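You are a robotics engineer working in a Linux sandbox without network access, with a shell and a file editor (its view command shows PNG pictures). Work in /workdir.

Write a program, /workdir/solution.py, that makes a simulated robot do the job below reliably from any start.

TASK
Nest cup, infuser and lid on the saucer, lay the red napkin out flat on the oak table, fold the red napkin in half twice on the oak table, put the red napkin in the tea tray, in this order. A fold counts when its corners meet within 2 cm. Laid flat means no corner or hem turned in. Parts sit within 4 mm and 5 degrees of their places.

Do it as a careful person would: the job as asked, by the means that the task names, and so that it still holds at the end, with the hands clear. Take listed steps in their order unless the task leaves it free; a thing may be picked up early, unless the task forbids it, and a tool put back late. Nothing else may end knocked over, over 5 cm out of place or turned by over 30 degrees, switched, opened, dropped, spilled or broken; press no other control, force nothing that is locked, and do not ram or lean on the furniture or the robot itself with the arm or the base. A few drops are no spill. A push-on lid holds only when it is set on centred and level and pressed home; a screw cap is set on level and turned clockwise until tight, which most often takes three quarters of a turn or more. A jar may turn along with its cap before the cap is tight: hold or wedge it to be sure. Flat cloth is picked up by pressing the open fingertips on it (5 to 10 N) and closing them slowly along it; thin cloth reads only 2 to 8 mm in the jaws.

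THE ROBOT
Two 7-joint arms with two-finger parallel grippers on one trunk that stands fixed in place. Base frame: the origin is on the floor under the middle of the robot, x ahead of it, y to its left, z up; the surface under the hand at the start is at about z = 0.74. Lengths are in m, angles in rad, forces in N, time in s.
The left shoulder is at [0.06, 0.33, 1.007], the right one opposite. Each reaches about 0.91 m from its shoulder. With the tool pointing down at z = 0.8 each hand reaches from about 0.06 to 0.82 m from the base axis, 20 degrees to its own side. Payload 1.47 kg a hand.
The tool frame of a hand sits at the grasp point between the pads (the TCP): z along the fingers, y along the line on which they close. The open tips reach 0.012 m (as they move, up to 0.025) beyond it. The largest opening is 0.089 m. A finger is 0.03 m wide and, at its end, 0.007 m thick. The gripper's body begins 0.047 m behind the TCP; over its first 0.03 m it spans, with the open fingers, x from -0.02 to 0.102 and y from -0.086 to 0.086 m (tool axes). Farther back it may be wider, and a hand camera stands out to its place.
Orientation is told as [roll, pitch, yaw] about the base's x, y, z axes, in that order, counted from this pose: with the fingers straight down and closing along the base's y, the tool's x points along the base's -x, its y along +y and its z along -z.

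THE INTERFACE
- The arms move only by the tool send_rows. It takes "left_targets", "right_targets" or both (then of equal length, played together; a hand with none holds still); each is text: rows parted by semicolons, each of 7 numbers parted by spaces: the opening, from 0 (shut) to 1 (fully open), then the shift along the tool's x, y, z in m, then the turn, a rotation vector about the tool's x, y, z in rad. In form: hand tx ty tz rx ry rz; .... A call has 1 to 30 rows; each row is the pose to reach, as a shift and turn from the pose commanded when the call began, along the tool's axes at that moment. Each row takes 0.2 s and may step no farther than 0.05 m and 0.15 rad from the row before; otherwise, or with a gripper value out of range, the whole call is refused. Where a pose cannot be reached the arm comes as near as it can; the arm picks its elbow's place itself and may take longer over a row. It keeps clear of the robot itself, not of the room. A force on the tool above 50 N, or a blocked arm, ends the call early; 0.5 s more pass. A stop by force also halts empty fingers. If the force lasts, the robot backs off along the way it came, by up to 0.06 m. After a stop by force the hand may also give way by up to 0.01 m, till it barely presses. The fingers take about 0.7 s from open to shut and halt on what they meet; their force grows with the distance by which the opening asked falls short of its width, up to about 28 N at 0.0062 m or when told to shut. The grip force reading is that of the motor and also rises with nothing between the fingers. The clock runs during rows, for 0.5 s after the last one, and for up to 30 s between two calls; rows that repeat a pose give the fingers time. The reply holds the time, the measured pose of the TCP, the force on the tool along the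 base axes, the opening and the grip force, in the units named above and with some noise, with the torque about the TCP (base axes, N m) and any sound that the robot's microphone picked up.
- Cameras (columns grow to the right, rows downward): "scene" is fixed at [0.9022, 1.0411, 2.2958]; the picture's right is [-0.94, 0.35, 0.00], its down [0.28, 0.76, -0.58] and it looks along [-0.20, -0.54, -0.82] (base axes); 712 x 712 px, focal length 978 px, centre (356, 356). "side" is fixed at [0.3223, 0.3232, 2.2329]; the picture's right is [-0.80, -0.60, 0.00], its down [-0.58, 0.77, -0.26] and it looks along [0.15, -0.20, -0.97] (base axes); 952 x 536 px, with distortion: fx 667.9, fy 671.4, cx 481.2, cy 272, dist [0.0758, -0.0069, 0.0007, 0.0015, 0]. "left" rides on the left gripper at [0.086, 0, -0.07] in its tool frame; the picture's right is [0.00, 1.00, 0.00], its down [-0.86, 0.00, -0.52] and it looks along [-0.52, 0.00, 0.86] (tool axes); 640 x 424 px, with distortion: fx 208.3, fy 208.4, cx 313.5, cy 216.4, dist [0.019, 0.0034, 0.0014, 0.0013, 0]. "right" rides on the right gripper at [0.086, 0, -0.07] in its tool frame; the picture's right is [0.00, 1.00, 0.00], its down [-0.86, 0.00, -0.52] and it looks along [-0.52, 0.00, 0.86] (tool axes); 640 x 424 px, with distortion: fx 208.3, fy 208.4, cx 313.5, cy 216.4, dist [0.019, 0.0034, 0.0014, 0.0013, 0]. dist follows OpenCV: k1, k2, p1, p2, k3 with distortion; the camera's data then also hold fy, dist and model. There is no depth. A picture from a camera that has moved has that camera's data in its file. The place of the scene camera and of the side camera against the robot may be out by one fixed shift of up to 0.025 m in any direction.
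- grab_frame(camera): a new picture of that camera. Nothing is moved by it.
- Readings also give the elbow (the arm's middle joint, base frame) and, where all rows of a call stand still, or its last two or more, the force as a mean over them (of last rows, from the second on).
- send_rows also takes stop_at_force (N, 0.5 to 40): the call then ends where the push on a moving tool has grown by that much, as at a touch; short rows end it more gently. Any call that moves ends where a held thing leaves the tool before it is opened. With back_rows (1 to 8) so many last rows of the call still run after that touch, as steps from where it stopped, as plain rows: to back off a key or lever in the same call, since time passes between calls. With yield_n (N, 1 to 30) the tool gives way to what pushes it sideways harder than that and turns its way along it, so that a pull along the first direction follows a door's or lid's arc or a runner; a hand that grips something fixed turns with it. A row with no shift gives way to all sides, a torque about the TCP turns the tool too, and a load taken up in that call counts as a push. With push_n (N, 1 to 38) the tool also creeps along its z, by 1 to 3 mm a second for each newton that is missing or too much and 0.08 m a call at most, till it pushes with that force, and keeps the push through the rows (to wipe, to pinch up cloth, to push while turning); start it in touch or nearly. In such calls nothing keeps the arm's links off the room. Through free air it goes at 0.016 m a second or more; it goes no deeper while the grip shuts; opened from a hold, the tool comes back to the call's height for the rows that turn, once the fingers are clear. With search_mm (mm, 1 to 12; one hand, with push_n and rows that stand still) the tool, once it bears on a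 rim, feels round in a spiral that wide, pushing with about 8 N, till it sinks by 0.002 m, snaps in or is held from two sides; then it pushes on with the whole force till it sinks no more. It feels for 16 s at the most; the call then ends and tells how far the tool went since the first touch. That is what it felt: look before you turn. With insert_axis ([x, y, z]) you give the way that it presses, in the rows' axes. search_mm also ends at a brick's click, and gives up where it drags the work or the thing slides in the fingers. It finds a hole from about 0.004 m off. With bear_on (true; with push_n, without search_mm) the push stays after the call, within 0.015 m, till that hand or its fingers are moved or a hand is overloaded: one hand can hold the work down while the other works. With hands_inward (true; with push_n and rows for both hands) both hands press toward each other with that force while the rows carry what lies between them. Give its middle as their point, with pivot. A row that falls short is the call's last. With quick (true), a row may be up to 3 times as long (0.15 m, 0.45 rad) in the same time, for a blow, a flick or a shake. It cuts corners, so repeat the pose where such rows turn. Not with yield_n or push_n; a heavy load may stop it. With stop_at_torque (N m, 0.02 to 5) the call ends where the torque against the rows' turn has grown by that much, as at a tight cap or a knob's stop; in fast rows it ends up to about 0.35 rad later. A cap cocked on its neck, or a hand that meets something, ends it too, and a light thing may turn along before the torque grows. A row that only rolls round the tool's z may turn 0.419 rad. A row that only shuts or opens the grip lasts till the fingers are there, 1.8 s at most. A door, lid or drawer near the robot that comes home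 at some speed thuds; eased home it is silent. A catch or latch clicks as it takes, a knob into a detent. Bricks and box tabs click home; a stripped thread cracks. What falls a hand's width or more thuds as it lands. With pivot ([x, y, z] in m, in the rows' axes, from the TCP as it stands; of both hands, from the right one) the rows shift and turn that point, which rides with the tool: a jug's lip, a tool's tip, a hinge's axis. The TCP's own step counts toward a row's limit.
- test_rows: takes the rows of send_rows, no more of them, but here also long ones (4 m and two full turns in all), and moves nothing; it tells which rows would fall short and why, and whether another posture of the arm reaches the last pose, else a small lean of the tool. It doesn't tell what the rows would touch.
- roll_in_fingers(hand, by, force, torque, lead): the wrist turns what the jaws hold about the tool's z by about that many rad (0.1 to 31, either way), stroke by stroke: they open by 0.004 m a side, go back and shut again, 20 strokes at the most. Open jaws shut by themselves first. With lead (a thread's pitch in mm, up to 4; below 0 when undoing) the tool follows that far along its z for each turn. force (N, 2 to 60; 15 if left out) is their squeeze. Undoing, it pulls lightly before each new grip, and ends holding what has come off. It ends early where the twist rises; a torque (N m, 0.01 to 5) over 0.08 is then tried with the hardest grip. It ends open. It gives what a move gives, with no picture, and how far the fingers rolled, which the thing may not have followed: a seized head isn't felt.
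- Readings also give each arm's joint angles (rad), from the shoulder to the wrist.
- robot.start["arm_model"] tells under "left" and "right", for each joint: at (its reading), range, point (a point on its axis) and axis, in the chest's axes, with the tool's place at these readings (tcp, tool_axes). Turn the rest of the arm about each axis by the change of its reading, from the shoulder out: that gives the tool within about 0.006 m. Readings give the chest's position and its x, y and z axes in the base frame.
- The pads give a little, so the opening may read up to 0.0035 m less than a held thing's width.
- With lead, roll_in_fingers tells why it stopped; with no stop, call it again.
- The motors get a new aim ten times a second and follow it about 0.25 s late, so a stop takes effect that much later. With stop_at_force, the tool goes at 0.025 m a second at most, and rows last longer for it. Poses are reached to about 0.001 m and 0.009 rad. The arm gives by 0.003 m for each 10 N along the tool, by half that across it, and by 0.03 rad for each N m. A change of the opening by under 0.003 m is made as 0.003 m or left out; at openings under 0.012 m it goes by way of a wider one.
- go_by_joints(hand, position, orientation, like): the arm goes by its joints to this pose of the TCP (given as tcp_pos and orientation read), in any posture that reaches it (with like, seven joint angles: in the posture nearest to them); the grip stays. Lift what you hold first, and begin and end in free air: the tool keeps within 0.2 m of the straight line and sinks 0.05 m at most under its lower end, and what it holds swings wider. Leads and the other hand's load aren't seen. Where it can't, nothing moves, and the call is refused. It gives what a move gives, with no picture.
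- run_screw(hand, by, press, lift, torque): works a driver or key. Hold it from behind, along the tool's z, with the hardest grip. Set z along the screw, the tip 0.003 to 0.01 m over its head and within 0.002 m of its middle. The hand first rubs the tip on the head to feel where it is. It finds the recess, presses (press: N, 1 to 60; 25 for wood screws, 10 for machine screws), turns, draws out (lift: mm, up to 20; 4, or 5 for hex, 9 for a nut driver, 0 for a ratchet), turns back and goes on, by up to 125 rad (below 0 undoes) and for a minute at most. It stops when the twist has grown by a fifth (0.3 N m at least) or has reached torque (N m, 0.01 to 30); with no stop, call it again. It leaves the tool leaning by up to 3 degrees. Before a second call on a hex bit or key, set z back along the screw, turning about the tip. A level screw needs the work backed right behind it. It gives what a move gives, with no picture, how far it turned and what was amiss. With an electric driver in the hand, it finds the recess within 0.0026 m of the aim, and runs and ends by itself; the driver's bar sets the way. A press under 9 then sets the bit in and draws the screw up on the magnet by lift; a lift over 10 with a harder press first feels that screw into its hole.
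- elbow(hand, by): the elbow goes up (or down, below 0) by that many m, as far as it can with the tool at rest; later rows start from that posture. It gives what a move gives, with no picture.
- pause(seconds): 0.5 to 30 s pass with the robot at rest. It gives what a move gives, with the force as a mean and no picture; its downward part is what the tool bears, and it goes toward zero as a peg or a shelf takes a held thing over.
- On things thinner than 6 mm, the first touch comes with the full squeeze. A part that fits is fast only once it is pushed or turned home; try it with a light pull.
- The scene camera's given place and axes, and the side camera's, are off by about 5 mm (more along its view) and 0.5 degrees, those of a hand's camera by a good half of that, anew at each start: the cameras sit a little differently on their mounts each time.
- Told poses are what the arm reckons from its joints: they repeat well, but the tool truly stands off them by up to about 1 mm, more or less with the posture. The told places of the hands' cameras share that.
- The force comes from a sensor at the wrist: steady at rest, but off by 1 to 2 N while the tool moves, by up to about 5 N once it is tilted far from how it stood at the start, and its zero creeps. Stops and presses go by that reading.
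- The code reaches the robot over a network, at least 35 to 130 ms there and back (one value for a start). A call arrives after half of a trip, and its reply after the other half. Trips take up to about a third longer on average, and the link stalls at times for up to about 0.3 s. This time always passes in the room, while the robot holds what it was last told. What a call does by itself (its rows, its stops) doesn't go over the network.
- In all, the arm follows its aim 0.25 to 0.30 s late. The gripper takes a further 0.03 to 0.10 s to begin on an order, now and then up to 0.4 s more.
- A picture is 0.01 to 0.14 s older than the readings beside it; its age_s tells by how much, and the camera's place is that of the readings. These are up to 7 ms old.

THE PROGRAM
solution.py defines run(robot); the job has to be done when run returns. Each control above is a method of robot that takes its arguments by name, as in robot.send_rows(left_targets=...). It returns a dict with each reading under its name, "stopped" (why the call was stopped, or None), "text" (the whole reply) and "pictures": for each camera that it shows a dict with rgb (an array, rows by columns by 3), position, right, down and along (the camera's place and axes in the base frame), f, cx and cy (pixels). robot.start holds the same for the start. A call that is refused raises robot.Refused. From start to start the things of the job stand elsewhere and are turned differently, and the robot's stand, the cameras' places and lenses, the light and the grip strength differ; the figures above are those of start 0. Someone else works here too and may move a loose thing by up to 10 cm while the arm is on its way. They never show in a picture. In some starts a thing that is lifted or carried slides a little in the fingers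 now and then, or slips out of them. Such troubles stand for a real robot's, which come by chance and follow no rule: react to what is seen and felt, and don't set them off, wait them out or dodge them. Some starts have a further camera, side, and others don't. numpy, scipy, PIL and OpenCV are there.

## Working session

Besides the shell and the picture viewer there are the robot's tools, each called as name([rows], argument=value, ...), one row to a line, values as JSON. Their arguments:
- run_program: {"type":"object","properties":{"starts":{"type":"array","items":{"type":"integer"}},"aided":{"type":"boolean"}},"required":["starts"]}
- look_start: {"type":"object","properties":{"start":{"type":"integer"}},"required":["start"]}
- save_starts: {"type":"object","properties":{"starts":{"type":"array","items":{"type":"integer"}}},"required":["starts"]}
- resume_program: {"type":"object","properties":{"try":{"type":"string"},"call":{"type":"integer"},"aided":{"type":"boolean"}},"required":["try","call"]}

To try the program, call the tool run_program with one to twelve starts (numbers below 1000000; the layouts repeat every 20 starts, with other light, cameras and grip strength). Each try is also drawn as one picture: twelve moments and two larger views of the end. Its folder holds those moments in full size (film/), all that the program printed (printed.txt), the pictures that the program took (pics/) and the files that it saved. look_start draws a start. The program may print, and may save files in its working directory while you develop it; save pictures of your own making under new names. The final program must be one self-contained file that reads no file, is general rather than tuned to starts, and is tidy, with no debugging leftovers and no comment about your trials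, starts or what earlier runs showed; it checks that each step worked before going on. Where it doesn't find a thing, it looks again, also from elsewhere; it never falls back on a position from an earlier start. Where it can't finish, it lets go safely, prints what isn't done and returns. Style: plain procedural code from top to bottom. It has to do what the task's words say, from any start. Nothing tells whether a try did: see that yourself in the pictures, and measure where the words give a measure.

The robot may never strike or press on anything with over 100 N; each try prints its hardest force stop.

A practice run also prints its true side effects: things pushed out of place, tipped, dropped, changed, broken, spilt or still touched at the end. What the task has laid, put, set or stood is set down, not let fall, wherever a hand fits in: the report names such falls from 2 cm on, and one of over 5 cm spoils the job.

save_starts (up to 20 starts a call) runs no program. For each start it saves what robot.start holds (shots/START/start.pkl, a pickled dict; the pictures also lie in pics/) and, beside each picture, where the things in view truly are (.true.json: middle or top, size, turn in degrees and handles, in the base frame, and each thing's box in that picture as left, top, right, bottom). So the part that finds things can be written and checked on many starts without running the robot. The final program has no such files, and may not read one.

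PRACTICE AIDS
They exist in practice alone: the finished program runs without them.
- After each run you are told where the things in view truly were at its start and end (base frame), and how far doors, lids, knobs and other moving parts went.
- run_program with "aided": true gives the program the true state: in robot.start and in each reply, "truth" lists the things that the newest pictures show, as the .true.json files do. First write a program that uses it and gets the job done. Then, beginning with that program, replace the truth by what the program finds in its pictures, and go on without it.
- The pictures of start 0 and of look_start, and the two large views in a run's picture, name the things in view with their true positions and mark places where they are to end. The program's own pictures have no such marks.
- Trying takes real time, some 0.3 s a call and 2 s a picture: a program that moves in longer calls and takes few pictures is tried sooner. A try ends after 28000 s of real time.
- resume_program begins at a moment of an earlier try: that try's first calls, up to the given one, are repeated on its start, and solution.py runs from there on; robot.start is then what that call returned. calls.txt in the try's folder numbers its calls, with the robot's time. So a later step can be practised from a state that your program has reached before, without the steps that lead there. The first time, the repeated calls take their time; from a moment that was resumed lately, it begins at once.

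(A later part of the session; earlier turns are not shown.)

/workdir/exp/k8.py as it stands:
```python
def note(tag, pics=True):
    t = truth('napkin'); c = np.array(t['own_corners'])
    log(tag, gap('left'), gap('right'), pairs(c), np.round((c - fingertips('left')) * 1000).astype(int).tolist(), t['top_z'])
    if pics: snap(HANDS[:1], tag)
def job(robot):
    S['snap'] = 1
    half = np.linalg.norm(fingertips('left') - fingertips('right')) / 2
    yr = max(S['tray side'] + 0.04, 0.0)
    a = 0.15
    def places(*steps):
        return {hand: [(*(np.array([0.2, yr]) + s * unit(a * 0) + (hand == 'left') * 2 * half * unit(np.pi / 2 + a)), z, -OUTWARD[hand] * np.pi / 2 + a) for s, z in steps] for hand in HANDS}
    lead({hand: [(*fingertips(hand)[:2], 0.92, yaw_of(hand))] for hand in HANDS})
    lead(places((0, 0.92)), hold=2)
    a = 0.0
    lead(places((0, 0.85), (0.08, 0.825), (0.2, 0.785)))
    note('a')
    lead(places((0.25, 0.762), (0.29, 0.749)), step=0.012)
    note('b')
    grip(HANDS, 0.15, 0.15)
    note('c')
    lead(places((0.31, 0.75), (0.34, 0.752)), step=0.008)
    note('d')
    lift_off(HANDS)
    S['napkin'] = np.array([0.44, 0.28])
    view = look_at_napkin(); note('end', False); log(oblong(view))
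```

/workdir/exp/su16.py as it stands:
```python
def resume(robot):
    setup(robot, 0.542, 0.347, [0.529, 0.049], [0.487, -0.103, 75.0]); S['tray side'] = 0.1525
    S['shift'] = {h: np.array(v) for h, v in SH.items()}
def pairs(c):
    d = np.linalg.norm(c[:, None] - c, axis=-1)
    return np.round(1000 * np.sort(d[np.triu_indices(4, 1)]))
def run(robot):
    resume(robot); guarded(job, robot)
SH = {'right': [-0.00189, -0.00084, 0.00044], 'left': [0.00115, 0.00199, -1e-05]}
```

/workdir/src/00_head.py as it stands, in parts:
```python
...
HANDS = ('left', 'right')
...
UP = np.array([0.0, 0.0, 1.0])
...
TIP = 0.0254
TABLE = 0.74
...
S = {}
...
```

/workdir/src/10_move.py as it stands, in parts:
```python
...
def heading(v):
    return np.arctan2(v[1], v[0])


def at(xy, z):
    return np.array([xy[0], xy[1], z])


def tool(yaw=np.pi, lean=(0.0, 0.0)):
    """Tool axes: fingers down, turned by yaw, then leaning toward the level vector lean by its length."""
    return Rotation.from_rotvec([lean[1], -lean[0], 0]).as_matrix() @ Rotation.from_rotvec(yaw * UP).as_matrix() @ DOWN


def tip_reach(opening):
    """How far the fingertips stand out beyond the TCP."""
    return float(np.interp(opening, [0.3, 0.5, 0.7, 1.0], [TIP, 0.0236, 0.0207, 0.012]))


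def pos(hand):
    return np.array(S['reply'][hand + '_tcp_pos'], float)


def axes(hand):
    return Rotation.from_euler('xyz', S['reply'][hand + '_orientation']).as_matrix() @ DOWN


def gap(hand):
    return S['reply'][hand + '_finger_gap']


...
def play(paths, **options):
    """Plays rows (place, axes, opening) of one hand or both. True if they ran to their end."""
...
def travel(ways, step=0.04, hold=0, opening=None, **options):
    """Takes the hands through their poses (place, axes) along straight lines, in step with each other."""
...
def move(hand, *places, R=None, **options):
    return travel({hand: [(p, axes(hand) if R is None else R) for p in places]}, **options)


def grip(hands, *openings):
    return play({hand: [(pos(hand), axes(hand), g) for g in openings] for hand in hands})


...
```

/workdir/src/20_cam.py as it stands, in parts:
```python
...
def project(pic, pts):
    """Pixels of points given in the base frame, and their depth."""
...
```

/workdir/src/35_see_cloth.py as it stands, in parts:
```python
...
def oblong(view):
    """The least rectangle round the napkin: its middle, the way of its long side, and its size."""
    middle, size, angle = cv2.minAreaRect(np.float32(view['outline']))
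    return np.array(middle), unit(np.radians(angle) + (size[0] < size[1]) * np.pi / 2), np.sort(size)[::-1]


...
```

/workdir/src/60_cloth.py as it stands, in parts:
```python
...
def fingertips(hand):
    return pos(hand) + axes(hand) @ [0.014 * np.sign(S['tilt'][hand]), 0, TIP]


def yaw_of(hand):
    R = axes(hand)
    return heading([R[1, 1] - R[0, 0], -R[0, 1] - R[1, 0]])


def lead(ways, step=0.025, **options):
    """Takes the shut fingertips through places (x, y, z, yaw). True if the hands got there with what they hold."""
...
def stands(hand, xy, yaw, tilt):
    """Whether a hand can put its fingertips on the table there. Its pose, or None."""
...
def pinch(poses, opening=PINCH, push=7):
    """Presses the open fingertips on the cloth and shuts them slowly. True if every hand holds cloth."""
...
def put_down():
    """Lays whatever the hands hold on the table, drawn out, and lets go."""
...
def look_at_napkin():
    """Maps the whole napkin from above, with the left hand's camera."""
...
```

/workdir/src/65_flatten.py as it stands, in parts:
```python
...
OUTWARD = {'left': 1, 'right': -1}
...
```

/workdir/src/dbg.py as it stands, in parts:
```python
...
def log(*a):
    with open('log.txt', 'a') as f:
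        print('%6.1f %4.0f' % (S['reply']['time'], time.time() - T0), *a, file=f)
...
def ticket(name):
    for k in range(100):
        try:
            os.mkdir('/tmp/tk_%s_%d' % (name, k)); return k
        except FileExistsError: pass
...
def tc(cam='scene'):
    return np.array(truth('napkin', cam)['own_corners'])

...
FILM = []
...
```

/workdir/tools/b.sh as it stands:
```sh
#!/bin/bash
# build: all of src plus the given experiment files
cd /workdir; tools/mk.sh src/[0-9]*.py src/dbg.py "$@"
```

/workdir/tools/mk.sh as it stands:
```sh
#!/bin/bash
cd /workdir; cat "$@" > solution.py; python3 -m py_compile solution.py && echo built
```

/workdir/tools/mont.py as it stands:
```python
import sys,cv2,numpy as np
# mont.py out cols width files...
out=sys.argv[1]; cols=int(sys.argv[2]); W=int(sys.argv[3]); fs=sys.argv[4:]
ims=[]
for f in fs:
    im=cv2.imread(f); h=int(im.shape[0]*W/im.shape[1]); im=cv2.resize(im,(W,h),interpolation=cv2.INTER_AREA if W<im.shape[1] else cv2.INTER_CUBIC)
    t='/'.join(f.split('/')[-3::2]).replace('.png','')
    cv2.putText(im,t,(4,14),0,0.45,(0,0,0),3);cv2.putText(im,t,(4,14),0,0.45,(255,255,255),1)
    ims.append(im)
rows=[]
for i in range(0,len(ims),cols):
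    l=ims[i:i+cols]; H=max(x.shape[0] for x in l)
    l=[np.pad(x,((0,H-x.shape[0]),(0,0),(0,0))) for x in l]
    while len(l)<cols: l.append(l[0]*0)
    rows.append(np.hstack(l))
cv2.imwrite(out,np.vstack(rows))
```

View /workdir/view/m.png

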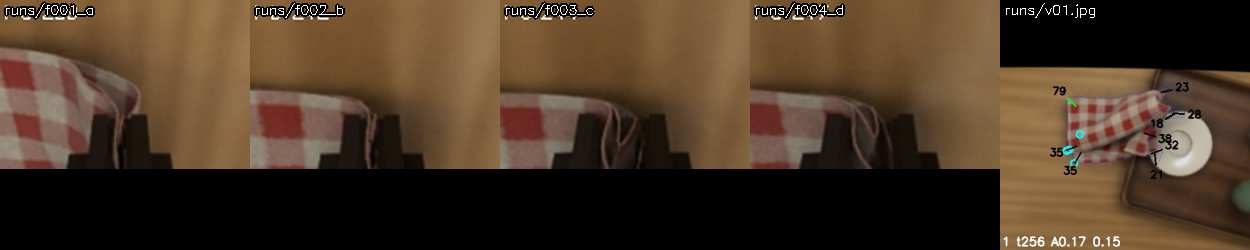

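```bash
cd /workdir; python - <<'EOF'
s=open('exp/k8.py').read()
i=s.index("    lead(places((0, 0.92))")
s=s[:i]+'''    lead(places((-0.03, 0.92)), hold=2)
    a = 0.0
    lead(places((-0.03, 0.85))); note('o')
    lead(places((0.02, 0.845))); note('p')
    lead(places((0.08, 0.825))); note('q')
    lead(places((0.2, 0.785)))
    note('a')
    lead(places((0.25, 0.762), (0.29, 0.749)), step=0.012)
    note('b')
    S['held'] = {hand: dict(opening=0.85, flap=np.sign(tool(-OUTWARD[hand] * np.pi / 2)[0, 1])) for hand in HANDS}
    put_down()
    S['napkin'] = np.array([0.44, 0.28])
    view = look_at_napkin(); note('end', False); log(oblong(view))
'''
open('exp/k8.py','w').write(s)
EOF
tools/b.sh exp/su16.py exp/k8.py
```

```text
built
```

resume_program(try="075_start16", call=136, aided=true)

```text
start 16: the program ran to its end; ended at 263 s after 30 calls; force stops 0; side effects: none; picture: runs/078_start16/film.png
truly, at the start (base frame, m): green cup middle [0.439, -0.069, 0.783], turned 75.0 degrees; steel infuser middle [0.545, -0.098, 0.777], turned 75.0 degrees; green lid middle [0.466, -0.18, 0.761], turned 75.0 degrees; red napkin middle [0.625, 0.385, 0.756], its own corners [[0.659, 0.438, 0.74], [0.722, 0.393, 0.747], [0.698, 0.253, 0.741], [0.494, 0.433, 0.741]], 34% lying open; oak table top [0.624, -0.085, 0.74], turned 90.0 degrees; tea tray top [0.487, -0.103, 0.746], turned -105.0 degrees; tea tray middle [0.487, -0.103, 0.751], turned -105.0 degrees; saucer middle [0.529, 0.049, 0.752], turned 75.0 degrees
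truly, at the end (base frame, m): green cup middle [0.439, -0.069, 0.783], turned 75.0 degrees; steel infuser middle [0.545, -0.098, 0.777], turned 75.0 degrees; green lid middle [0.466, -0.18, 0.761], turned 75.0 degrees; red napkin middle [0.435, 0.26, 0.744], its own corners [[0.34, 0.331, 0.741], [0.356, 0.341, 0.741], [0.358, 0.337, 0.751], [0.403, 0.306, 0.741]], 27% lying open; oak table top [0.624, -0.085, 0.74], turned 90.0 degrees; tea tray top [0.487, -0.103, 0.746], turned -105.0 degrees; saucer middle [0.529, 0.049, 0.752], turned 75.0 degrees; tea tray middle [0.487, -0.103, 0.751], turned -105.0 degrees
```

```bash
cd /workdir; grep -v TRUE runs/078_start16/log.txt | cut -c1-260 | tail -22; python tools/mont.py view/m.png 5 250 runs/078_start16/f0*.png runs/078_start16/v01.jpg
```

```text
 234.9   63    stop: out of reach {'left': array([0.1823, 0.3237, 0.9451]), 'right': array([0.1943, 0.1942, 0.9446])}
 236.3   71    stop: out of reach {'left': array([0.1782, 0.3241, 0.9195]), 'right': array([0.1821, 0.1944, 0.9096])}
 236.3   72 o 0.0031 0.0029 [16. 22. 32. 35. 46. 49.] [[31, 19, -147], [1, 27, -131], [-14, 24, -128], [32, 23, -125]] 0.926
 238.0   83 p 0.0031 0.0029 [17. 20. 34. 42. 50. 52.] [[-11, 5, -150], [-19, 13, -134], [-35, 12, -127], [7, 7, -101]] 0.877
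 239.7   93 q 0.0031 0.0029 [17. 19. 29. 59. 64. 65.] [[-83, 6, -120], [-79, 17, -105], [-90, 14, -93], [-33, -14, -84]] 0.857
 242.7  111 a 0.0031 0.0029 [11. 19. 20. 58. 60. 69.] [[-130, 2, -45], [-115, 13, -45], [-114, 9, -35], [-65, -21, -45]] 0.818
 245.6  127 b 0.0031 0.0029 [12. 18. 20. 57. 60. 68.] [[-147, 9, -9], [-132, 19, -9], [-131, 14, 2], [-85, -18, -9]] 0.782
 262.4  184 end 0.0824 0.0824 [11. 19. 21. 56. 59. 68.] [[-37, 51, -326], [-21, 61, -326], [-19, 57, -316], [26, 26, -326]] 0.766
 262.4  184 (array([0.4315, 0.259 ]), array([-1.,  0.]), array([0.181, 0.172]))
```

View /workdir/view/m.png

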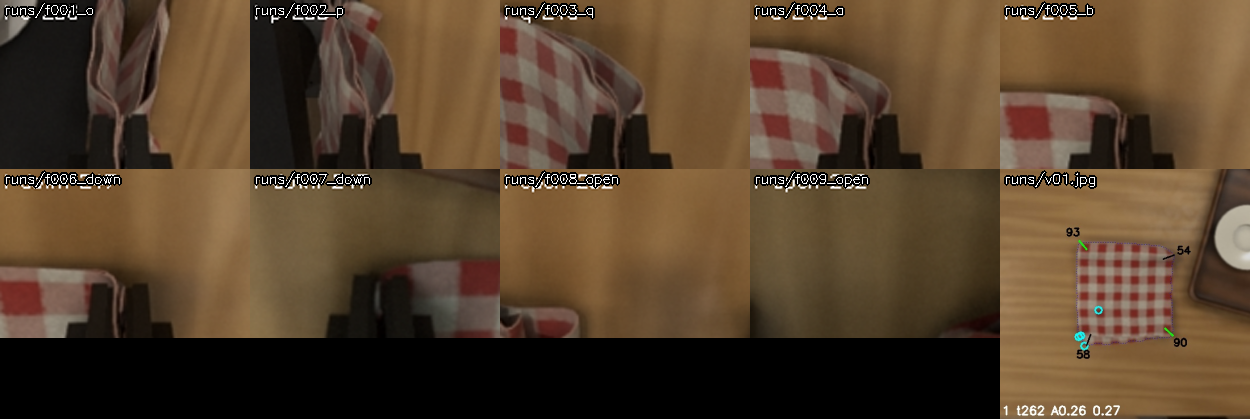

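```bash
cd /workdir; python - <<'EOF'
s=open('exp/k8.py').read()
i=s.index("    lead(places((-0.03, 0.92))"); j=s.index("    S['held'] =")
s=s[:i]+'''    a = 0.0
    lead(places((0.03, 0.92), (0.03, 0.888)), hold=2); note('o')
    lead(places((0.10, 0.872))); note('p')
    lead(places((0.17, 0.853))); note('q')
    lead(places((0.24, 0.82), (0.295, 0.78)))
    note('a')
    lead(places((0.33, 0.757), (0.35, 0.749)), step=0.012)
    note('b')
'''+s[j:]
open('exp/k8.py','w').write(s)
EOF
tools/b.sh exp/su16.py exp/k8.py
```

```text
built
```

resume_program(try="075_start16", call=136, aided=true)

```text
start 16: the program ran to its end; ended at 260 s after 29 calls; force stops 0; side effects: none; picture: runs/079_start16/film.png
truly, at the start (base frame, m): green cup middle [0.439, -0.069, 0.783], turned 75.0 degrees; steel infuser middle [0.545, -0.098, 0.777], turned 75.0 degrees; green lid middle [0.466, -0.18, 0.761], turned 75.0 degrees; red napkin middle [0.625, 0.385, 0.756], its own corners [[0.659, 0.438, 0.74], [0.722, 0.393, 0.747], [0.698, 0.253, 0.741], [0.494, 0.433, 0.741]], 34% lying open; oak table top [0.624, -0.085, 0.74], turned 90.0 degrees; tea tray top [0.487, -0.103, 0.746], turned -105.0 degrees; tea tray middle [0.487, -0.103, 0.751], turned -105.0 degrees; saucer middle [0.529, 0.049, 0.752], turned 75.0 degrees
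truly, at the end (base frame, m): green cup middle [0.439, -0.069, 0.783], turned 75.0 degrees; steel infuser middle [0.545, -0.098, 0.777], turned 75.0 degrees; green lid middle [0.466, -0.18, 0.761], turned 75.0 degrees; red napkin middle [0.493, 0.261, 0.744], its own corners [[0.4, 0.332, 0.741], [0.415, 0.342, 0.741], [0.418, 0.339, 0.753], [0.431, 0.344, 0.741]], 26% lying open; oak table top [0.624, -0.085, 0.74], turned 90.0 degrees; tea tray top [0.487, -0.103, 0.746], turned -105.0 degrees; tea tray middle [0.487, -0.103, 0.751], turned -105.0 degrees; saucer middle [0.529, 0.049, 0.752], turned 75.0 degrees
```

```bash
cd /workdir; grep -v TRUE runs/079_start16/log.txt | cut -c1-260 | tail -22; python tools/mont.py view/m.png 5 250 runs/079_start16/f0*.png runs/079_start16/v01.jpg
```

```text
 235.5   59 o 0.0031 0.0029 [16. 20. 28. 33. 42. 48.] [[22, 10, -148], [-7, 18, -134], [-22, 16, -129], [20, 15, -129]] 0.921
 237.2   69 p 0.0031 0.0029 [11. 19. 27. 43. 58. 66.] [[-29, 5, -131], [-45, 15, -127], [-52, 12, -119], [13, 12, -131]] 0.904
 238.9   79 q 0.0031 0.0029 [ 7. 16. 18. 25. 27. 41.] [[-69, 7, -113], [-55, 18, -113], [-56, 14, -107], [-30, 19, -113]] 0.885
 241.6   96 a 0.0031 0.0029 [13. 18. 20. 20. 24. 37.] [[-133, 1, -39], [-119, 12, -39], [-118, 8, -27], [-99, 16, -39]] 0.812
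 243.6  109 b 0.0031 0.0029 [12. 17. 18. 20. 20. 34.] [[-147, 9, -9], [-133, 19, -9], [-131, 15, 2], [-115, 21, -9]] 0.782
 249.6  137    stop: out of reach {'left': array([0.5886, 0.3238, 0.7596]), 'right': array([0.5852, 0.1909, 0.76  ])}
 259.6  153 end 0.0824 0.0832 [13. 16. 18. 18. 23. 33.] [[23, 52, -327], [38, 62, -327], [41, 59, -315], [54, 64, -327]] 0.765
 259.6  153 (array([0.4903, 0.2602]), array([-0.9999,  0.0115]), array([0.1822, 0.1713]))
```

View /workdir/view/m.png

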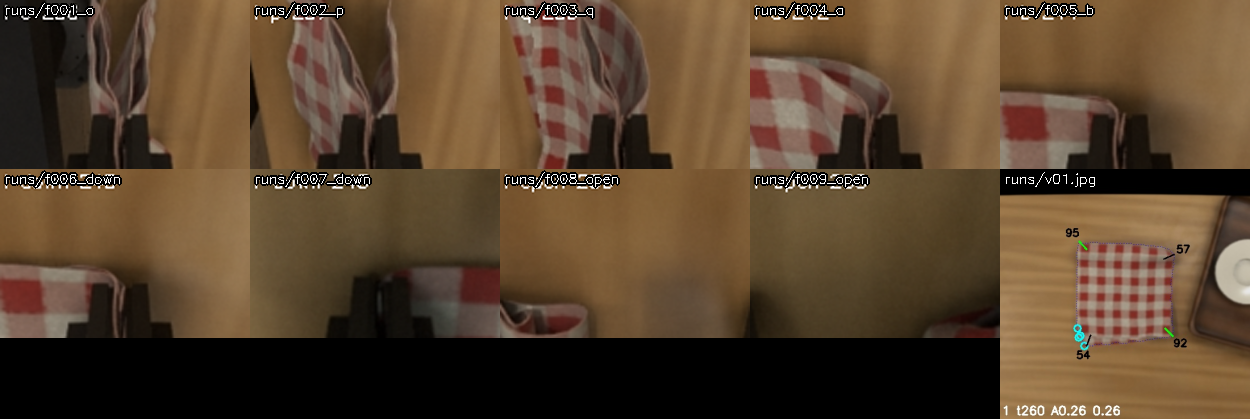

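```bash
cd /workdir; cat > exp/k9.py <<'EOF'
def job(robot):
    op, push, inset, ds, dt = TRIALS[ticket(NAME)]
    middle, along = np.array([0.4816, 0.2811 - 0.0025]), np.array([0.9386, 0.345])
    across = along[::-1] * [-1, 1]
    for rep in range(2):
        c0 = tc()
        poses = {}
        for hand in HANDS:
            xy = middle + ds * along + OUTWARD[hand] * (0.0842 - (inset if hand == 'left' else dt)) * across
            poses[hand] = stands(hand, xy, heading(-OUTWARD[hand] * across), 0)
        t0 = S['reply']['time']
        pinch(poses, op, push)
        c = tc()
        log('RES', rep, op, push, inset, ds, dt, 'gap', gap('left'), gap('right'), 'gather', np.round((c - c0)[[3, 0, 1, 2], :2] @ along * 1000), 'side', np.round((c - c0)[[3, 0, 1, 2], :2] @ across * 1000), 'dt %.0f' % (S['reply']['time'] - t0))
        if rep == 0:
            rows = {hand: [(at(pos(hand), TABLE + TIP + 0.003), axes(hand), g) for g in np.r_[[0] * 4, np.linspace(0.08, op + 0.08, 15)]] for hand in HANDS}
            play(rows, push_n=6)
            travel({hand: [(pos(hand) + 0.03 * UP, axes(hand))] for hand in HANDS})
            c = tc()
            log('RES   after', np.round((c - c0)[[3, 0, 1, 2], :2] @ along * 1000), np.round((c - c0)[[3, 0, 1, 2], :2] @ across * 1000), pairs(c)[:2])
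            ds += 0.004
NAME = 'k9a'
TRIALS = [(0.85, 12, 0.017, 0, 0.017), (0.85, 7, 0.017, -0.005, 0.017), (0.85, 12, 0.017, -0.008, 0.017), (0.85, 7, 0.028, -0.004, 0.02), (0.85, 18, 0.017, -0.004, 0.017), (0.7, 12, 0.017, -0.004, 0.017)]
EOF
tools/b.sh exp/su16.py exp/k9.py
```

```text
built
```

resume_program(try="075_start16", call=133, aided=true)

```text
start 16: the program ran to its end; ended at 251 s after 10 calls; force stops 0; side effects: none; picture: runs/080_start16/film.png
truly, at the start (base frame, m): green cup middle [0.439, -0.069, 0.783], turned 75.0 degrees; steel infuser middle [0.545, -0.098, 0.777], turned 75.0 degrees; green lid middle [0.466, -0.18, 0.761], turned 75.0 degrees; red napkin middle [0.625, 0.385, 0.756], its own corners [[0.659, 0.438, 0.74], [0.722, 0.393, 0.747], [0.698, 0.253, 0.741], [0.494, 0.433, 0.741]], 34% lying open; oak table top [0.624, -0.085, 0.74], turned 90.0 degrees; tea tray top [0.487, -0.103, 0.746], turned -105.0 degrees; tea tray middle [0.487, -0.103, 0.751], turned -105.0 degrees; saucer middle [0.529, 0.049, 0.752], turned 75.0 degrees
truly, at the end (base frame, m): green cup middle [0.439, -0.069, 0.783], turned 75.0 degrees; steel infuser middle [0.545, -0.098, 0.777], turned 75.0 degrees; green lid middle [0.466, -0.18, 0.761], turned 75.0 degrees; red napkin middle [0.485, 0.282, 0.742], its own corners [[0.631, 0.405, 0.741], [0.308, 0.313, 0.741], [0.311, 0.308, 0.749], [0.61, 0.409, 0.742]], 50% lying open; oak table top [0.624, -0.085, 0.74], turned 90.0 degrees; tea tray top [0.487, -0.103, 0.746], turned -105.0 degrees; saucer middle [0.529, 0.049, 0.752], turned 75.0 degrees; tea tray middle [0.487, -0.103, 0.751], turned -105.0 degrees
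CRASH TypeError('cannot unpack non-iterable NoneType object')
```

resume_program(try="075_start16", call=133, aided=true)

```text
start 16: the program ran to its end; ended at 249 s after 15 calls; force stops 0; side effects: napkin is still touched; picture: runs/081_start16/film.png
truly, at the start (base frame, m): green cup middle [0.439, -0.069, 0.783], turned 75.0 degrees; steel infuser middle [0.545, -0.098, 0.777], turned 75.0 degrees; green lid middle [0.466, -0.18, 0.761], turned 75.0 degrees; red napkin middle [0.625, 0.385, 0.756], its own corners [[0.659, 0.438, 0.74], [0.722, 0.393, 0.747], [0.698, 0.253, 0.741], [0.494, 0.433, 0.741]], 34% lying open; oak table top [0.624, -0.085, 0.74], turned 90.0 degrees; tea tray top [0.487, -0.103, 0.746], turned -105.0 degrees; tea tray middle [0.487, -0.103, 0.751], turned -105.0 degrees; saucer middle [0.529, 0.049, 0.752], turned 75.0 degrees
truly, at the end (base frame, m): green cup middle [0.439, -0.069, 0.783], turned 75.0 degrees; steel infuser middle [0.545, -0.098, 0.777], turned 75.0 degrees; green lid middle [0.466, -0.18, 0.761], turned 75.0 degrees; red napkin middle [0.48, 0.28, 0.746], its own corners [[0.587, 0.399, 0.741], [0.324, 0.306, 0.741], [0.331, 0.302, 0.752], [0.58, 0.399, 0.741]], 42% lying open; oak table top [0.624, -0.085, 0.74], turned 90.0 degrees; tea tray top [0.487, -0.103, 0.746], turned -105.0 degrees; saucer middle [0.529, 0.049, 0.752], turned 75.0 degrees; tea tray middle [0.487, -0.103, 0.751], turned -105.0 degrees
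```

resume_program(try="075_start16", call=133, aided=true)

```text
start 16: the program ran to its end; ended at 260 s after 15 calls; force stops 0; side effects: napkin is still touched; picture: runs/082_start16/film.png
truly, at the start (base frame, m): green cup middle [0.439, -0.069, 0.783], turned 75.0 degrees; steel infuser middle [0.545, -0.098, 0.777], turned 75.0 degrees; green lid middle [0.466, -0.18, 0.761], turned 75.0 degrees; red napkin middle [0.625, 0.385, 0.756], its own corners [[0.659, 0.438, 0.74], [0.722, 0.393, 0.747], [0.698, 0.253, 0.741], [0.494, 0.433, 0.741]], 34% lying open; oak table top [0.624, -0.085, 0.74], turned 90.0 degrees; tea tray top [0.487, -0.103, 0.746], turned -105.0 degrees; tea tray middle [0.487, -0.103, 0.751], turned -105.0 degrees; saucer middle [0.529, 0.049, 0.752], turned 75.0 degrees
truly, at the end (base frame, m): green cup middle [0.439, -0.069, 0.783], turned 75.0 degrees; steel infuser middle [0.545, -0.098, 0.777], turned 75.0 degrees; green lid middle [0.466, -0.18, 0.761], turned 75.0 degrees; red napkin middle [0.485, 0.283, 0.745], its own corners [[0.587, 0.41, 0.741], [0.332, 0.301, 0.741], [0.335, 0.294, 0.75], [0.571, 0.408, 0.741]], 41% lying open; oak table top [0.624, -0.085, 0.74], turned 90.0 degrees; tea tray top [0.487, -0.103, 0.746], turned -105.0 degrees; saucer middle [0.529, 0.049, 0.752], turned 75.0 degrees; tea tray middle [0.487, -0.103, 0.751], turned -105.0 degrees
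```

resume_program(try="075_start16", call=133, aided=true)

```text
start 16: the program ran to its end; ended at 257 s after 15 calls; force stops 0; side effects: napkin is still touched; picture: runs/083_start16/film.png
truly, at the start (base frame, m): green cup middle [0.439, -0.069, 0.783], turned 75.0 degrees; steel infuser middle [0.545, -0.098, 0.777], turned 75.0 degrees; green lid middle [0.466, -0.18, 0.761], turned 75.0 degrees; red napkin middle [0.625, 0.385, 0.756], its own corners [[0.659, 0.438, 0.74], [0.722, 0.393, 0.747], [0.698, 0.253, 0.741], [0.494, 0.433, 0.741]], 34% lying open; oak table top [0.624, -0.085, 0.74], turned 90.0 degrees; tea tray top [0.487, -0.103, 0.746], turned -105.0 degrees; tea tray middle [0.487, -0.103, 0.751], turned -105.0 degrees; saucer middle [0.529, 0.049, 0.752], turned 75.0 degrees
truly, at the end (base frame, m): green cup middle [0.439, -0.069, 0.783], turned 75.0 degrees; steel infuser middle [0.545, -0.098, 0.777], turned 75.0 degrees; green lid middle [0.466, -0.18, 0.761], turned 75.0 degrees; red napkin middle [0.486, 0.279, 0.745], its own corners [[0.613, 0.388, 0.741], [0.33, 0.312, 0.741], [0.333, 0.305, 0.751], [0.581, 0.395, 0.741]], 42% lying open; oak table top [0.624, -0.085, 0.74], turned 90.0 degrees; tea tray top [0.487, -0.103, 0.746], turned -105.0 degrees; saucer middle [0.529, 0.049, 0.752], turned 75.0 degrees; tea tray middle [0.487, -0.103, 0.751], turned -105.0 degrees
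```

resume_program(try="075_start16", call=133, aided=true)

```text
start 16: the program ran to its end; ended at 358 s after 15 calls; force stops 0; side effects: napkin is still touched; picture: runs/084_start16/film.png
truly, at the start (base frame, m): green cup middle [0.439, -0.069, 0.783], turned 75.0 degrees; steel infuser middle [0.545, -0.098, 0.777], turned 75.0 degrees; green lid middle [0.466, -0.18, 0.761], turned 75.0 degrees; red napkin middle [0.625, 0.385, 0.756], its own corners [[0.659, 0.438, 0.74], [0.722, 0.393, 0.747], [0.698, 0.253, 0.741], [0.494, 0.433, 0.741]], 34% lying open; oak table top [0.624, -0.085, 0.74], turned 90.0 degrees; tea tray top [0.487, -0.103, 0.746], turned -105.0 degrees; tea tray middle [0.487, -0.103, 0.751], turned -105.0 degrees; saucer middle [0.529, 0.049, 0.752], turned 75.0 degrees
truly, at the end (base frame, m): green cup middle [0.439, -0.069, 0.783], turned 75.0 degrees; steel infuser middle [0.545, -0.098, 0.777], turned 75.0 degrees; green lid middle [0.466, -0.18, 0.761], turned 75.0 degrees; red napkin middle [0.487, 0.281, 0.749], its own corners [[0.563, 0.39, 0.741], [0.365, 0.324, 0.741], [0.364, 0.318, 0.746], [0.547, 0.384, 0.742]], 32% lying open; oak table top [0.624, -0.085, 0.74], turned 90.0 degrees; tea tray top [0.487, -0.103, 0.746], turned -105.0 degrees; saucer middle [0.529, 0.049, 0.752], turned 75.0 degrees; tea tray middle [0.487, -0.103, 0.751], turned -105.0 degrees
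```

resume_program(try="075_start16", call=133, aided=true)

```text
start 16: the program ran to its end; ended at 247 s after 15 calls; force stops 0; side effects: napkin is still touched; picture: runs/085_start16/film.png
truly, at the start (base frame, m): green cup middle [0.439, -0.069, 0.783], turned 75.0 degrees; steel infuser middle [0.545, -0.098, 0.777], turned 75.0 degrees; green lid middle [0.466, -0.18, 0.761], turned 75.0 degrees; red napkin middle [0.625, 0.385, 0.756], its own corners [[0.659, 0.438, 0.74], [0.722, 0.393, 0.747], [0.698, 0.253, 0.741], [0.494, 0.433, 0.741]], 34% lying open; oak table top [0.624, -0.085, 0.74], turned 90.0 degrees; tea tray top [0.487, -0.103, 0.746], turned -105.0 degrees; tea tray middle [0.487, -0.103, 0.751], turned -105.0 degrees; saucer middle [0.529, 0.049, 0.752], turned 75.0 degrees
truly, at the end (base frame, m): green cup middle [0.439, -0.069, 0.783], turned 75.0 degrees; steel infuser middle [0.545, -0.098, 0.777], turned 75.0 degrees; green lid middle [0.466, -0.18, 0.761], turned 75.0 degrees; red napkin middle [0.489, 0.275, 0.743], its own corners [[0.618, 0.38, 0.741], [0.331, 0.314, 0.741], [0.331, 0.305, 0.75], [0.604, 0.384, 0.742]], 43% lying open; oak table top [0.624, -0.085, 0.74], turned 90.0 degrees; tea tray top [0.487, -0.103, 0.746], turned -105.0 degrees; saucer middle [0.529, 0.049, 0.752], turned 75.0 degrees; tea tray middle [0.487, -0.103, 0.751], turned -105.0 degrees
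```

```bash
cd /workdir; grep -h -E "RES|Error" runs/08[0-5]_start16/log.txt | cut -c13-200
```

```text
RES 0 0.85 12 0.017 0 0.017 gap 0.0029 0.0029 gather [-33. -19.  34.  36.] side [ -7. -16.   2.   4.] dt 17
RES   after [-1. 13. 15. 18.] [ -6. -16.  10.  11.] [10. 21.]
annot unpack non-iterable NoneType object
RES 0 0.85 7 0.017 -0.005 0.017 gap 0.0029 0.0125 gather [-39. -25.  19.  29.] side [ 6. -1. -5.  2.] dt 10
RES   after [-10.  -6.  -7.   2.] [ 3.  0. -3.  0.] [ 8. 14.]
RES 1 0.85 7 0.017 -0.001 0.017 gap 0.0135 0.0031 gather [-23. -24.  35.  33.] side [-8. -6.  1. -1.] dt 12
RES 0 0.85 12 0.017 -0.008 0.017 gap 0.0135 0.0117 gather [-24. -24.  28.  28.] side [-4. -3. -1. -1.] dt 12
RES   after [-0.  0.  6.  7.] [-3. -2. -1. -2.] [ 4. 12.]
RES 1 0.85 12 0.017 -0.004 0.017 gap 0.0031 0.0031 gather [-38. -26.  28.  29.] side [10.  6. -8. -8.] dt 16
RES 0 0.85 7 0.028 -0.004 0.02 gap 0.0029 0.0031 gather [-36. -20.  28.  32.] side [ -8. -17.  -1.   1.] dt 15
RES   after [-8.  8. 13. 15.] [ -7. -18.   8.   9.] [11. 24.]
RES 1 0.85 7 0.028 0.0 0.02 gap 0.0029 0.0029 gather [-25. -18.  23.  23.] side [-2. -7. -6. -8.] dt 14
RES 0 0.85 18 0.017 -0.004 0.017 gap 0.0692 0.072 gather [-37. -23.  37.  40.] side [ -6. -11.  -2.  -1.] dt 68
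RES   after [-31. -18.  28.  31.] [-4. -9. -1. -1.] [12. 18.]
RES 1 0.85 18 0.017 0.0 0.017 gap 0.0692 0.0749 gather [-37. -37.  45.  41.] side [-3.  3.  1.  3.] dt 67
RES 0 0.7 12 0.017 -0.004 0.017 gap 0.0127 0.0036 gather [-17. -10.  26.  27.] side [-10. -16.  -1.  -1.] dt 10
RES   after [ 2. 11. 11. 10.] [ -9. -16.   7.   5.] [13. 15.]
RES 1 0.7 12 0.017 0.0 0.017 gap 0.0127 0.0031 gather [-17. -19.  26.  26.] side [-18. -19.  -3.  -3.] dt 10
```

```bash
cd /workdir; cat > exp/k10.py <<'EOF'
def shot(hand, tag):
    pic = S['robot'].grab_frame(camera=hand)['pictures'][hand]
    u, v = project(pic, (pos(hand) + axes(hand) @ [0.014, 0, TIP])[None])[0][0].astype(int)
    im = pic['rgb'][v - 30:v + 70, u - 100:u + 100, ::-1].copy()
    FILM.append(im); cv2.imwrite('f%03d_%s.png' % (len(FILM), tag), im)
def job(robot):
    op, push, inset, ds, dt = 0.85, 7, 0.02, 0, 0.017
    middle, along = np.array([0.4816, 0.2811 - 0.0025]), np.array([0.9386, 0.345])
    across = along[::-1] * [-1, 1]
    c0 = tc()
    poses = {}
    for hand in HANDS:
        xy = middle + ds * along + OUTWARD[hand] * (0.0842 - (inset if hand == 'left' else dt)) * across
        poses[hand] = stands(hand, xy, heading(-OUTWARD[hand] * across), 0)
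    rise = (tip_reach(op) - TIP + 0.003) * UP
    travel({hand: [(p + rise + 0.03 * UP, R), (p + rise, R)] for hand, (p, R) in poses.items()}, step=0.02, opening=op)
    play({hand: [(pos(hand), axes(hand), op)] * 5 for hand in poses}, push_n=push)
    for g in (0.85, 0.79, 0.73, 0.67, 0.55, 0.4, 0.2, 0):
        play({hand: [(pos(hand), axes(hand), g)] * 2 for hand in poses}, push_n=push)
        c = tc(); shot('left', '%.2f' % g)
        log('RES', g, gap('left'), gap('right'), 'gather', np.round((c - c0)[[3, 0, 1, 2], :2] @ along * 1000), 'side', np.round((c - c0)[[3, 0, 1, 2], :2] @ across * 1000), S['reply']['left_wrist_force'], S['reply']['right_wrist_force'])
EOF
tools/b.sh exp/su16.py exp/k10.py
```

```text
built
```

resume_program(try="075_start16", call=133, aided=true)

```text
start 16: the program ran to its end; ended at 236 s after 27 calls; force stops 0; side effects: napkin is still touched; picture: runs/086_start16/film.png
truly, at the start (base frame, m): green cup middle [0.439, -0.069, 0.783], turned 75.0 degrees; steel infuser middle [0.545, -0.098, 0.777], turned 75.0 degrees; green lid middle [0.466, -0.18, 0.761], turned 75.0 degrees; red napkin middle [0.625, 0.385, 0.756], its own corners [[0.659, 0.438, 0.74], [0.722, 0.393, 0.747], [0.698, 0.253, 0.741], [0.494, 0.433, 0.741]], 34% lying open; oak table top [0.624, -0.085, 0.74], turned 90.0 degrees; tea tray top [0.487, -0.103, 0.746], turned -105.0 degrees; tea tray middle [0.487, -0.103, 0.751], turned -105.0 degrees; saucer middle [0.529, 0.049, 0.752], turned 75.0 degrees
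truly, at the end (base frame, m): green cup middle [0.439, -0.069, 0.783], turned 75.0 degrees; steel infuser middle [0.545, -0.098, 0.777], turned 75.0 degrees; green lid middle [0.466, -0.18, 0.761], turned 75.0 degrees; red napkin middle [0.483, 0.282, 0.743], its own corners [[0.592, 0.404, 0.741], [0.323, 0.307, 0.741], [0.331, 0.308, 0.749], [0.581, 0.404, 0.742]], 43% lying open; oak table top [0.624, -0.085, 0.74], turned 90.0 degrees; tea tray top [0.487, -0.103, 0.746], turned -105.0 degrees; saucer middle [0.529, 0.049, 0.752], turned 75.0 degrees; tea tray middle [0.487, -0.103, 0.751], turned -105.0 degrees
```

```bash
cd /workdir; grep -v TRUE runs/086_start16/log.txt | cut -c1-200 | tail -22; python tools/mont.py view/m.png 3 440 runs/086_start16/f0*.png
```

```text
 224.9   14 RES 0.85 0.0757 0.0764 gather [0. 0. 2. 2.] side [0. 0. 0. 2.] [-0.6, -0.7, 7.4] [-1.2, -0.5, 7.3]
 226.4   20 RES 0.79 0.0676 0.0671 gather [-2. -1.  8.  8.] side [-0. -1.  4.  4.] [0.1, -0.2, 7.2] [-1.5, -0.7, 8.6]
 227.9   28 RES 0.73 0.0645 0.0647 gather [-4. -4.  9.  9.] side [-0.  0.  3.  3.] [0.0, -0.4, 6.4] [-0.7, 1.4, 6.7]
 229.4   35 RES 0.67 0.0567 0.0577 gather [-8. -6. 12. 13.] side [-0.  0.  2.  3.] [0.8, 0.0, 7.4] [-0.3, 0.3, 8.1]
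 230.8   43 RES 0.55 0.0473 0.0481 gather [-13. -13.  16.  16.] side [0. 0. 2. 2.] [-1.1, -0.3, 8.0] [-0.5, 0.2, 7.8]
 232.5   50 RES 0.4 0.0341 0.0343 gather [-21. -20.  24.  24.] side [1. 1. 4. 4.] [0.2, -0.2, 7.5] [-1.2, -0.8, 8.2]
 234.2   60 RES 0.2 0.0151 0.0151 gather [-28. -24.  28.  32.] side [-1. -3. -1.  2.] [-0.1, -0.5, 5.8] [0.1, 0.5, 6.4]
 235.8   71 RES 0 0.0081 0.0117 gather [-30. -24.  28.  37.] side [-1. -3. -1.  5.] [0.7, -0.5, 6.8] [-0.1, -0.1, 8.2]
```

View /workdir/view/m.png

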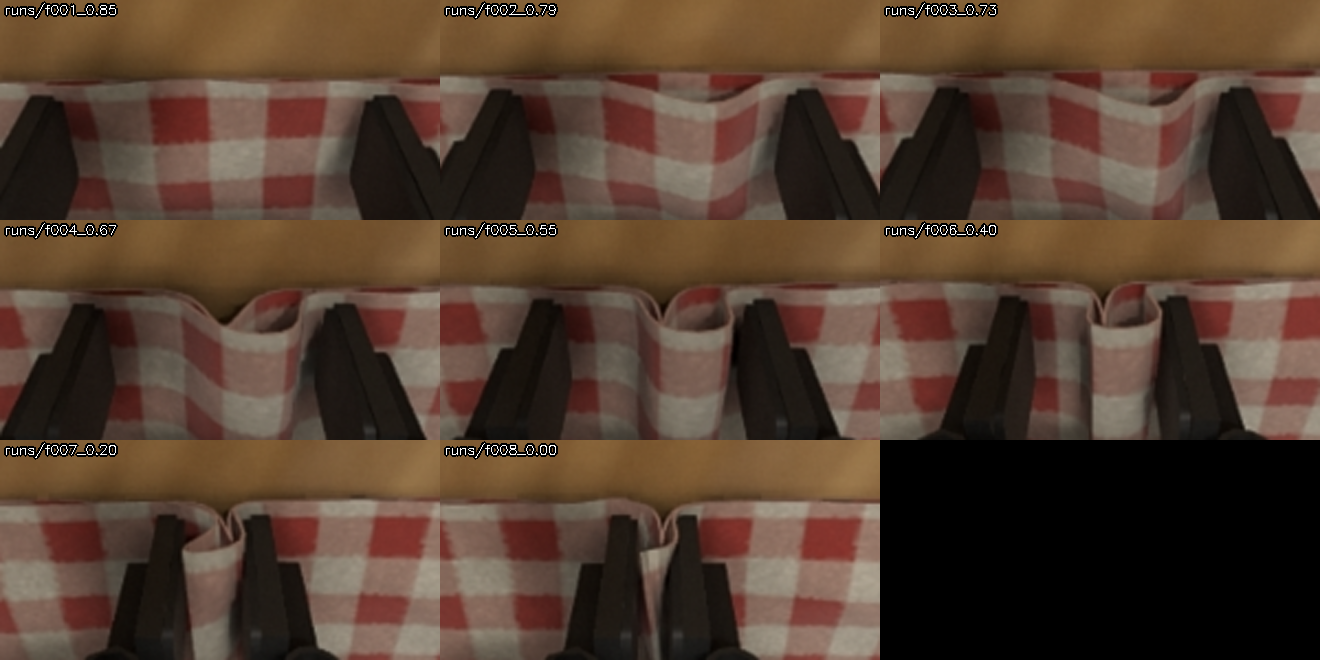

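```bash
cd /workdir; ls runs/069_start10/pics runs/071_start10/pics | grep png | tr '\n' ' '; python - <<'EOF'
import glob, cv2, numpy as np
ims=[]
for r in ('069','070','071'):
    f=sorted(glob.glob('/workdir/runs/%s_start10/pics/*_left.png'%r))[-1]
    im=cv2.imread(f)[110:300,200:430]; ims.append(cv2.resize(im,None,fx=2,fy=2,interpolation=cv2.INTER_CUBIC))
cv2.imwrite('/workdir/view/m.png',np.hstack(ims))
EOF
```

```text
172_scene.png 174_scene.png 180_scene.png 182_left.png 183_scene.png 172_scene.png 174_scene.png 179_scene.png 181_left.png 182_scene.png 
```

View /workdir/view/m.png

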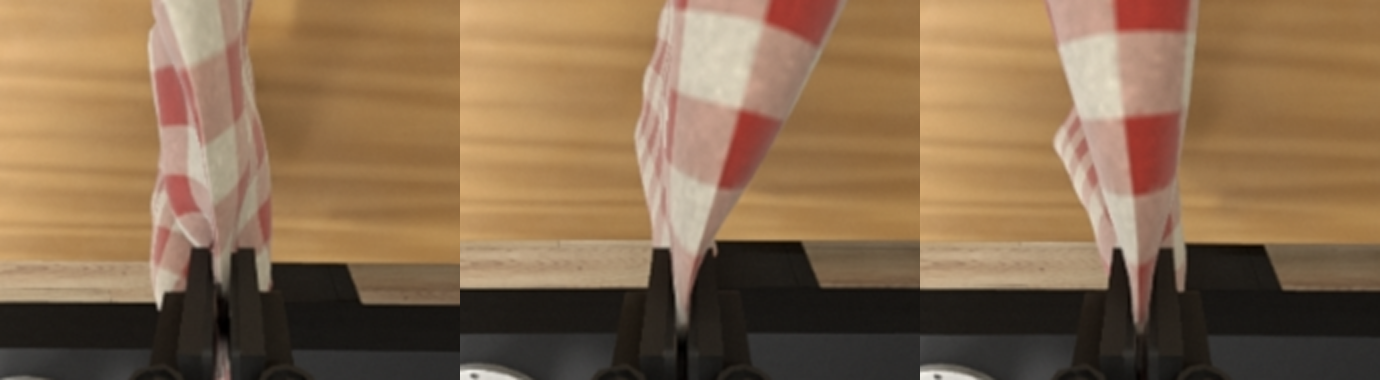

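```bash
cd /workdir; cat > exp/k11.py <<'EOF'
def shot(hand, tag):
    pic = S['robot'].grab_frame(camera=hand)['pictures'][hand]
    u, v = project(pic, (pos(hand) + axes(hand) @ [0.014, 0, TIP])[None])[0][0].astype(int)
    im = pic['rgb'][v - 70:v + 70, u - 100:u + 100, ::-1].copy()
    FILM.append(im); cv2.imwrite('f%03d_%s.png' % (len(FILM), tag), im)
def job(robot):
    op, push, dt, ds = TRIALS[ticket(NAME)]
    middle, along = np.array([0.4816, 0.2811 - 0.0025]), np.array([0.9386, 0.345])
    across = along[::-1] * [-1, 1]
    c0 = tc()
    def note(tag):
        c = tc(); shot('left', tag)
        log('RES', tag, gap('left'), gap('right'), 'gather', np.round((c - c0)[[3, 0, 1, 2], :2] @ along * 1000), 'side', np.round((c - c0)[[3, 0, 1, 2], :2] @ across * 1000))
    def note2(tag):
        c = tc(); shot('left', tag)
        log('RES', tag, pairs(c), np.round((c - fingertips('left'))[[3, 0, 1, 2]] * 1000).astype(int).tolist())
    S['tilt']['left'] = 0.2
    pl, Rl = stands('left', middle + ds * along + 0.088 * across, heading(-across), 0.2)
    move('left', pl + 0.06 * UP + at(0.02 * across, 0), R=Rl, opening=0.55)
    log('RES', op, push, dt, ds)
    pinch({'right': stands('right', middle + ds * along - (0.0842 - dt) * across, heading(across), 0)}, op, push)
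    move('right', pos('right') - 0.009 * UP)
    note('right')
    move('left', pl + 0.05 * UP, pl + 0.004 * UP, step=0.015); note('down')
    grip(['left'], 0.4, 0.25, 0.1, 0, 0); note('shut')
    lead({hand: [(*fingertips(hand)[:2], 0.9, yaw_of(hand))] for hand in HANDS}, hold=2); note2('hang')
NAME = 'k11a'
TRIALS = [(0.85, 7, 0.065, 0), (0.85, 7, 0.065, -0.005), (0.95, 7, 0.06, -0.003)]
EOF
tools/b.sh exp/su16.py exp/k11.py
```

```text
built
```

resume_program(try="075_start16", call=133, aided=true)

```text
start 16: the program ran to its end; ended at 222 s after 2 calls; force stops 0; side effects: none; picture: runs/087_start16/film.png
truly, at the start (base frame, m): green cup middle [0.439, -0.069, 0.783], turned 75.0 degrees; steel infuser middle [0.545, -0.098, 0.777], turned 75.0 degrees; green lid middle [0.466, -0.18, 0.761], turned 75.0 degrees; red napkin middle [0.625, 0.385, 0.756], its own corners [[0.659, 0.438, 0.74], [0.722, 0.393, 0.747], [0.698, 0.253, 0.741], [0.494, 0.433, 0.741]], 34% lying open; oak table top [0.624, -0.085, 0.74], turned 90.0 degrees; tea tray top [0.487, -0.103, 0.746], turned -105.0 degrees; tea tray middle [0.487, -0.103, 0.751], turned -105.0 degrees; saucer middle [0.529, 0.049, 0.752], turned 75.0 degrees
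truly, at the end (base frame, m): green cup middle [0.439, -0.069, 0.783], turned 75.0 degrees; steel infuser middle [0.545, -0.098, 0.777], turned 75.0 degrees; green lid middle [0.466, -0.18, 0.761], turned 75.0 degrees; red napkin middle [0.482, 0.282, 0.741], its own corners [[0.613, 0.415, 0.741], [0.297, 0.298, 0.741], [0.298, 0.291, 0.75], [0.609, 0.415, 0.741]], 51% lying open; oak table top [0.624, -0.085, 0.74], turned 90.0 degrees; tea tray top [0.487, -0.103, 0.746], turned -105.0 degrees; saucer middle [0.529, 0.049, 0.752], turned 75.0 degrees; tea tray middle [0.487, -0.103, 0.751], turned -105.0 degrees
CRASH TypeError('cannot unpack non-iterable NoneType object')
```

resume_program(try="075_start16", call=133, aided=true)

```text
start 16: the program ran to its end; ended at 222 s after 2 calls; force stops 0; side effects: none; picture: runs/088_start16/film.png
truly, at the start (base frame, m): green cup middle [0.439, -0.069, 0.783], turned 75.0 degrees; steel infuser middle [0.545, -0.098, 0.777], turned 75.0 degrees; green lid middle [0.466, -0.18, 0.761], turned 75.0 degrees; red napkin middle [0.625, 0.385, 0.756], its own corners [[0.659, 0.438, 0.74], [0.722, 0.393, 0.747], [0.698, 0.253, 0.741], [0.494, 0.433, 0.741]], 34% lying open; oak table top [0.624, -0.085, 0.74], turned 90.0 degrees; tea tray top [0.487, -0.103, 0.746], turned -105.0 degrees; tea tray middle [0.487, -0.103, 0.751], turned -105.0 degrees; saucer middle [0.529, 0.049, 0.752], turned 75.0 degrees
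truly, at the end (base frame, m): green cup middle [0.439, -0.069, 0.783], turned 75.0 degrees; steel infuser middle [0.545, -0.098, 0.777], turned 75.0 degrees; green lid middle [0.466, -0.18, 0.761], turned 75.0 degrees; red napkin middle [0.482, 0.282, 0.741], its own corners [[0.613, 0.415, 0.741], [0.297, 0.298, 0.741], [0.298, 0.291, 0.75], [0.609, 0.415, 0.741]], 51% lying open; oak table top [0.624, -0.085, 0.74], turned 90.0 degrees; tea tray top [0.487, -0.103, 0.746], turned -105.0 degrees; saucer middle [0.529, 0.049, 0.752], turned 75.0 degrees; tea tray middle [0.487, -0.103, 0.751], turned -105.0 degrees
CRASH TypeError('cannot unpack non-iterable NoneType object')
```

```bash
cd /workdir; grep -hv TRUE runs/08[78]_start16/log.txt | cut -c1-200 | tail -22; python tools/mont.py view/m.png 4 330 runs/08[78]_start16/f0*.png
```

```text
  File "solution.py", line 1180, in guarded
    return f(*a)
  File "solution.py", line 1224, in job
    pinch({'right': stands('right', middle + ds * along - (0.0842 - dt) * across, heading(across), 0)}, op, push)
    ~~~~~^^^^^^^^^^^^^^^^^^^^^^^^^^^^^^^^^^^^^^^^^^^^^^^^^^^^^^^^^^^^^^^^^^^^^^^^^^^^^^^^^^^^^^^^^^^^^^^^^^^^^^^^
  File "solution.py", line 760, in pinch
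    travel({hand: [(p + rise + 0.03 * UP, R), (p + rise, R)] for hand, (p, R) in poses.items()}, step=0.02, opening=opening)
                                                                       ^^^^^^
TypeError: cannot unpack non-iterable NoneType object

 221.5    3 RES 0.85 7 0.065 -0.005
 221.5    3 Traceback (most recent call last):
  File "solution.py", line 1180, in guarded
    return f(*a)
  File "solution.py", line 1224, in job
    pinch({'right': stands('right', middle + ds * along - (0.0842 - dt) * across, heading(across), 0)}, op, push)
    ~~~~~^^^^^^^^^^^^^^^^^^^^^^^^^^^^^^^^^^^^^^^^^^^^^^^^^^^^^^^^^^^^^^^^^^^^^^^^^^^^^^^^^^^^^^^^^^^^^^^^^^^^^^^^
  File "solution.py", line 760, in pinch
    travel({hand: [(p + rise + 0.03 * UP, R), (p + rise, R)] for hand, (p, R) in poses.items()}, step=0.02, opening=opening)
                                                                       ^^^^^^
TypeError: cannot unpack non-iterable NoneType object
[ WARN:0@0.005] global loadsave.cpp:275 findDecoder imread_('runs/08[78]_start16/f0*.png'): can't open/read file: check file path/integrity
Traceback (most recent call last):
  File "/workdir/tools/mont.py", line 6, in <module>
    im=cv2.imread(f); h=int(im.shape[0]*W/im.shape[1]); im=cv2.resize(im,(W,h),interpolation=cv2.INTER_AREA if W<im.shape[1] else cv2.INTER_CUBIC)
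                            ^^^^^^^^
AttributeError: 'NoneType' object has no attribute 'shape'
```

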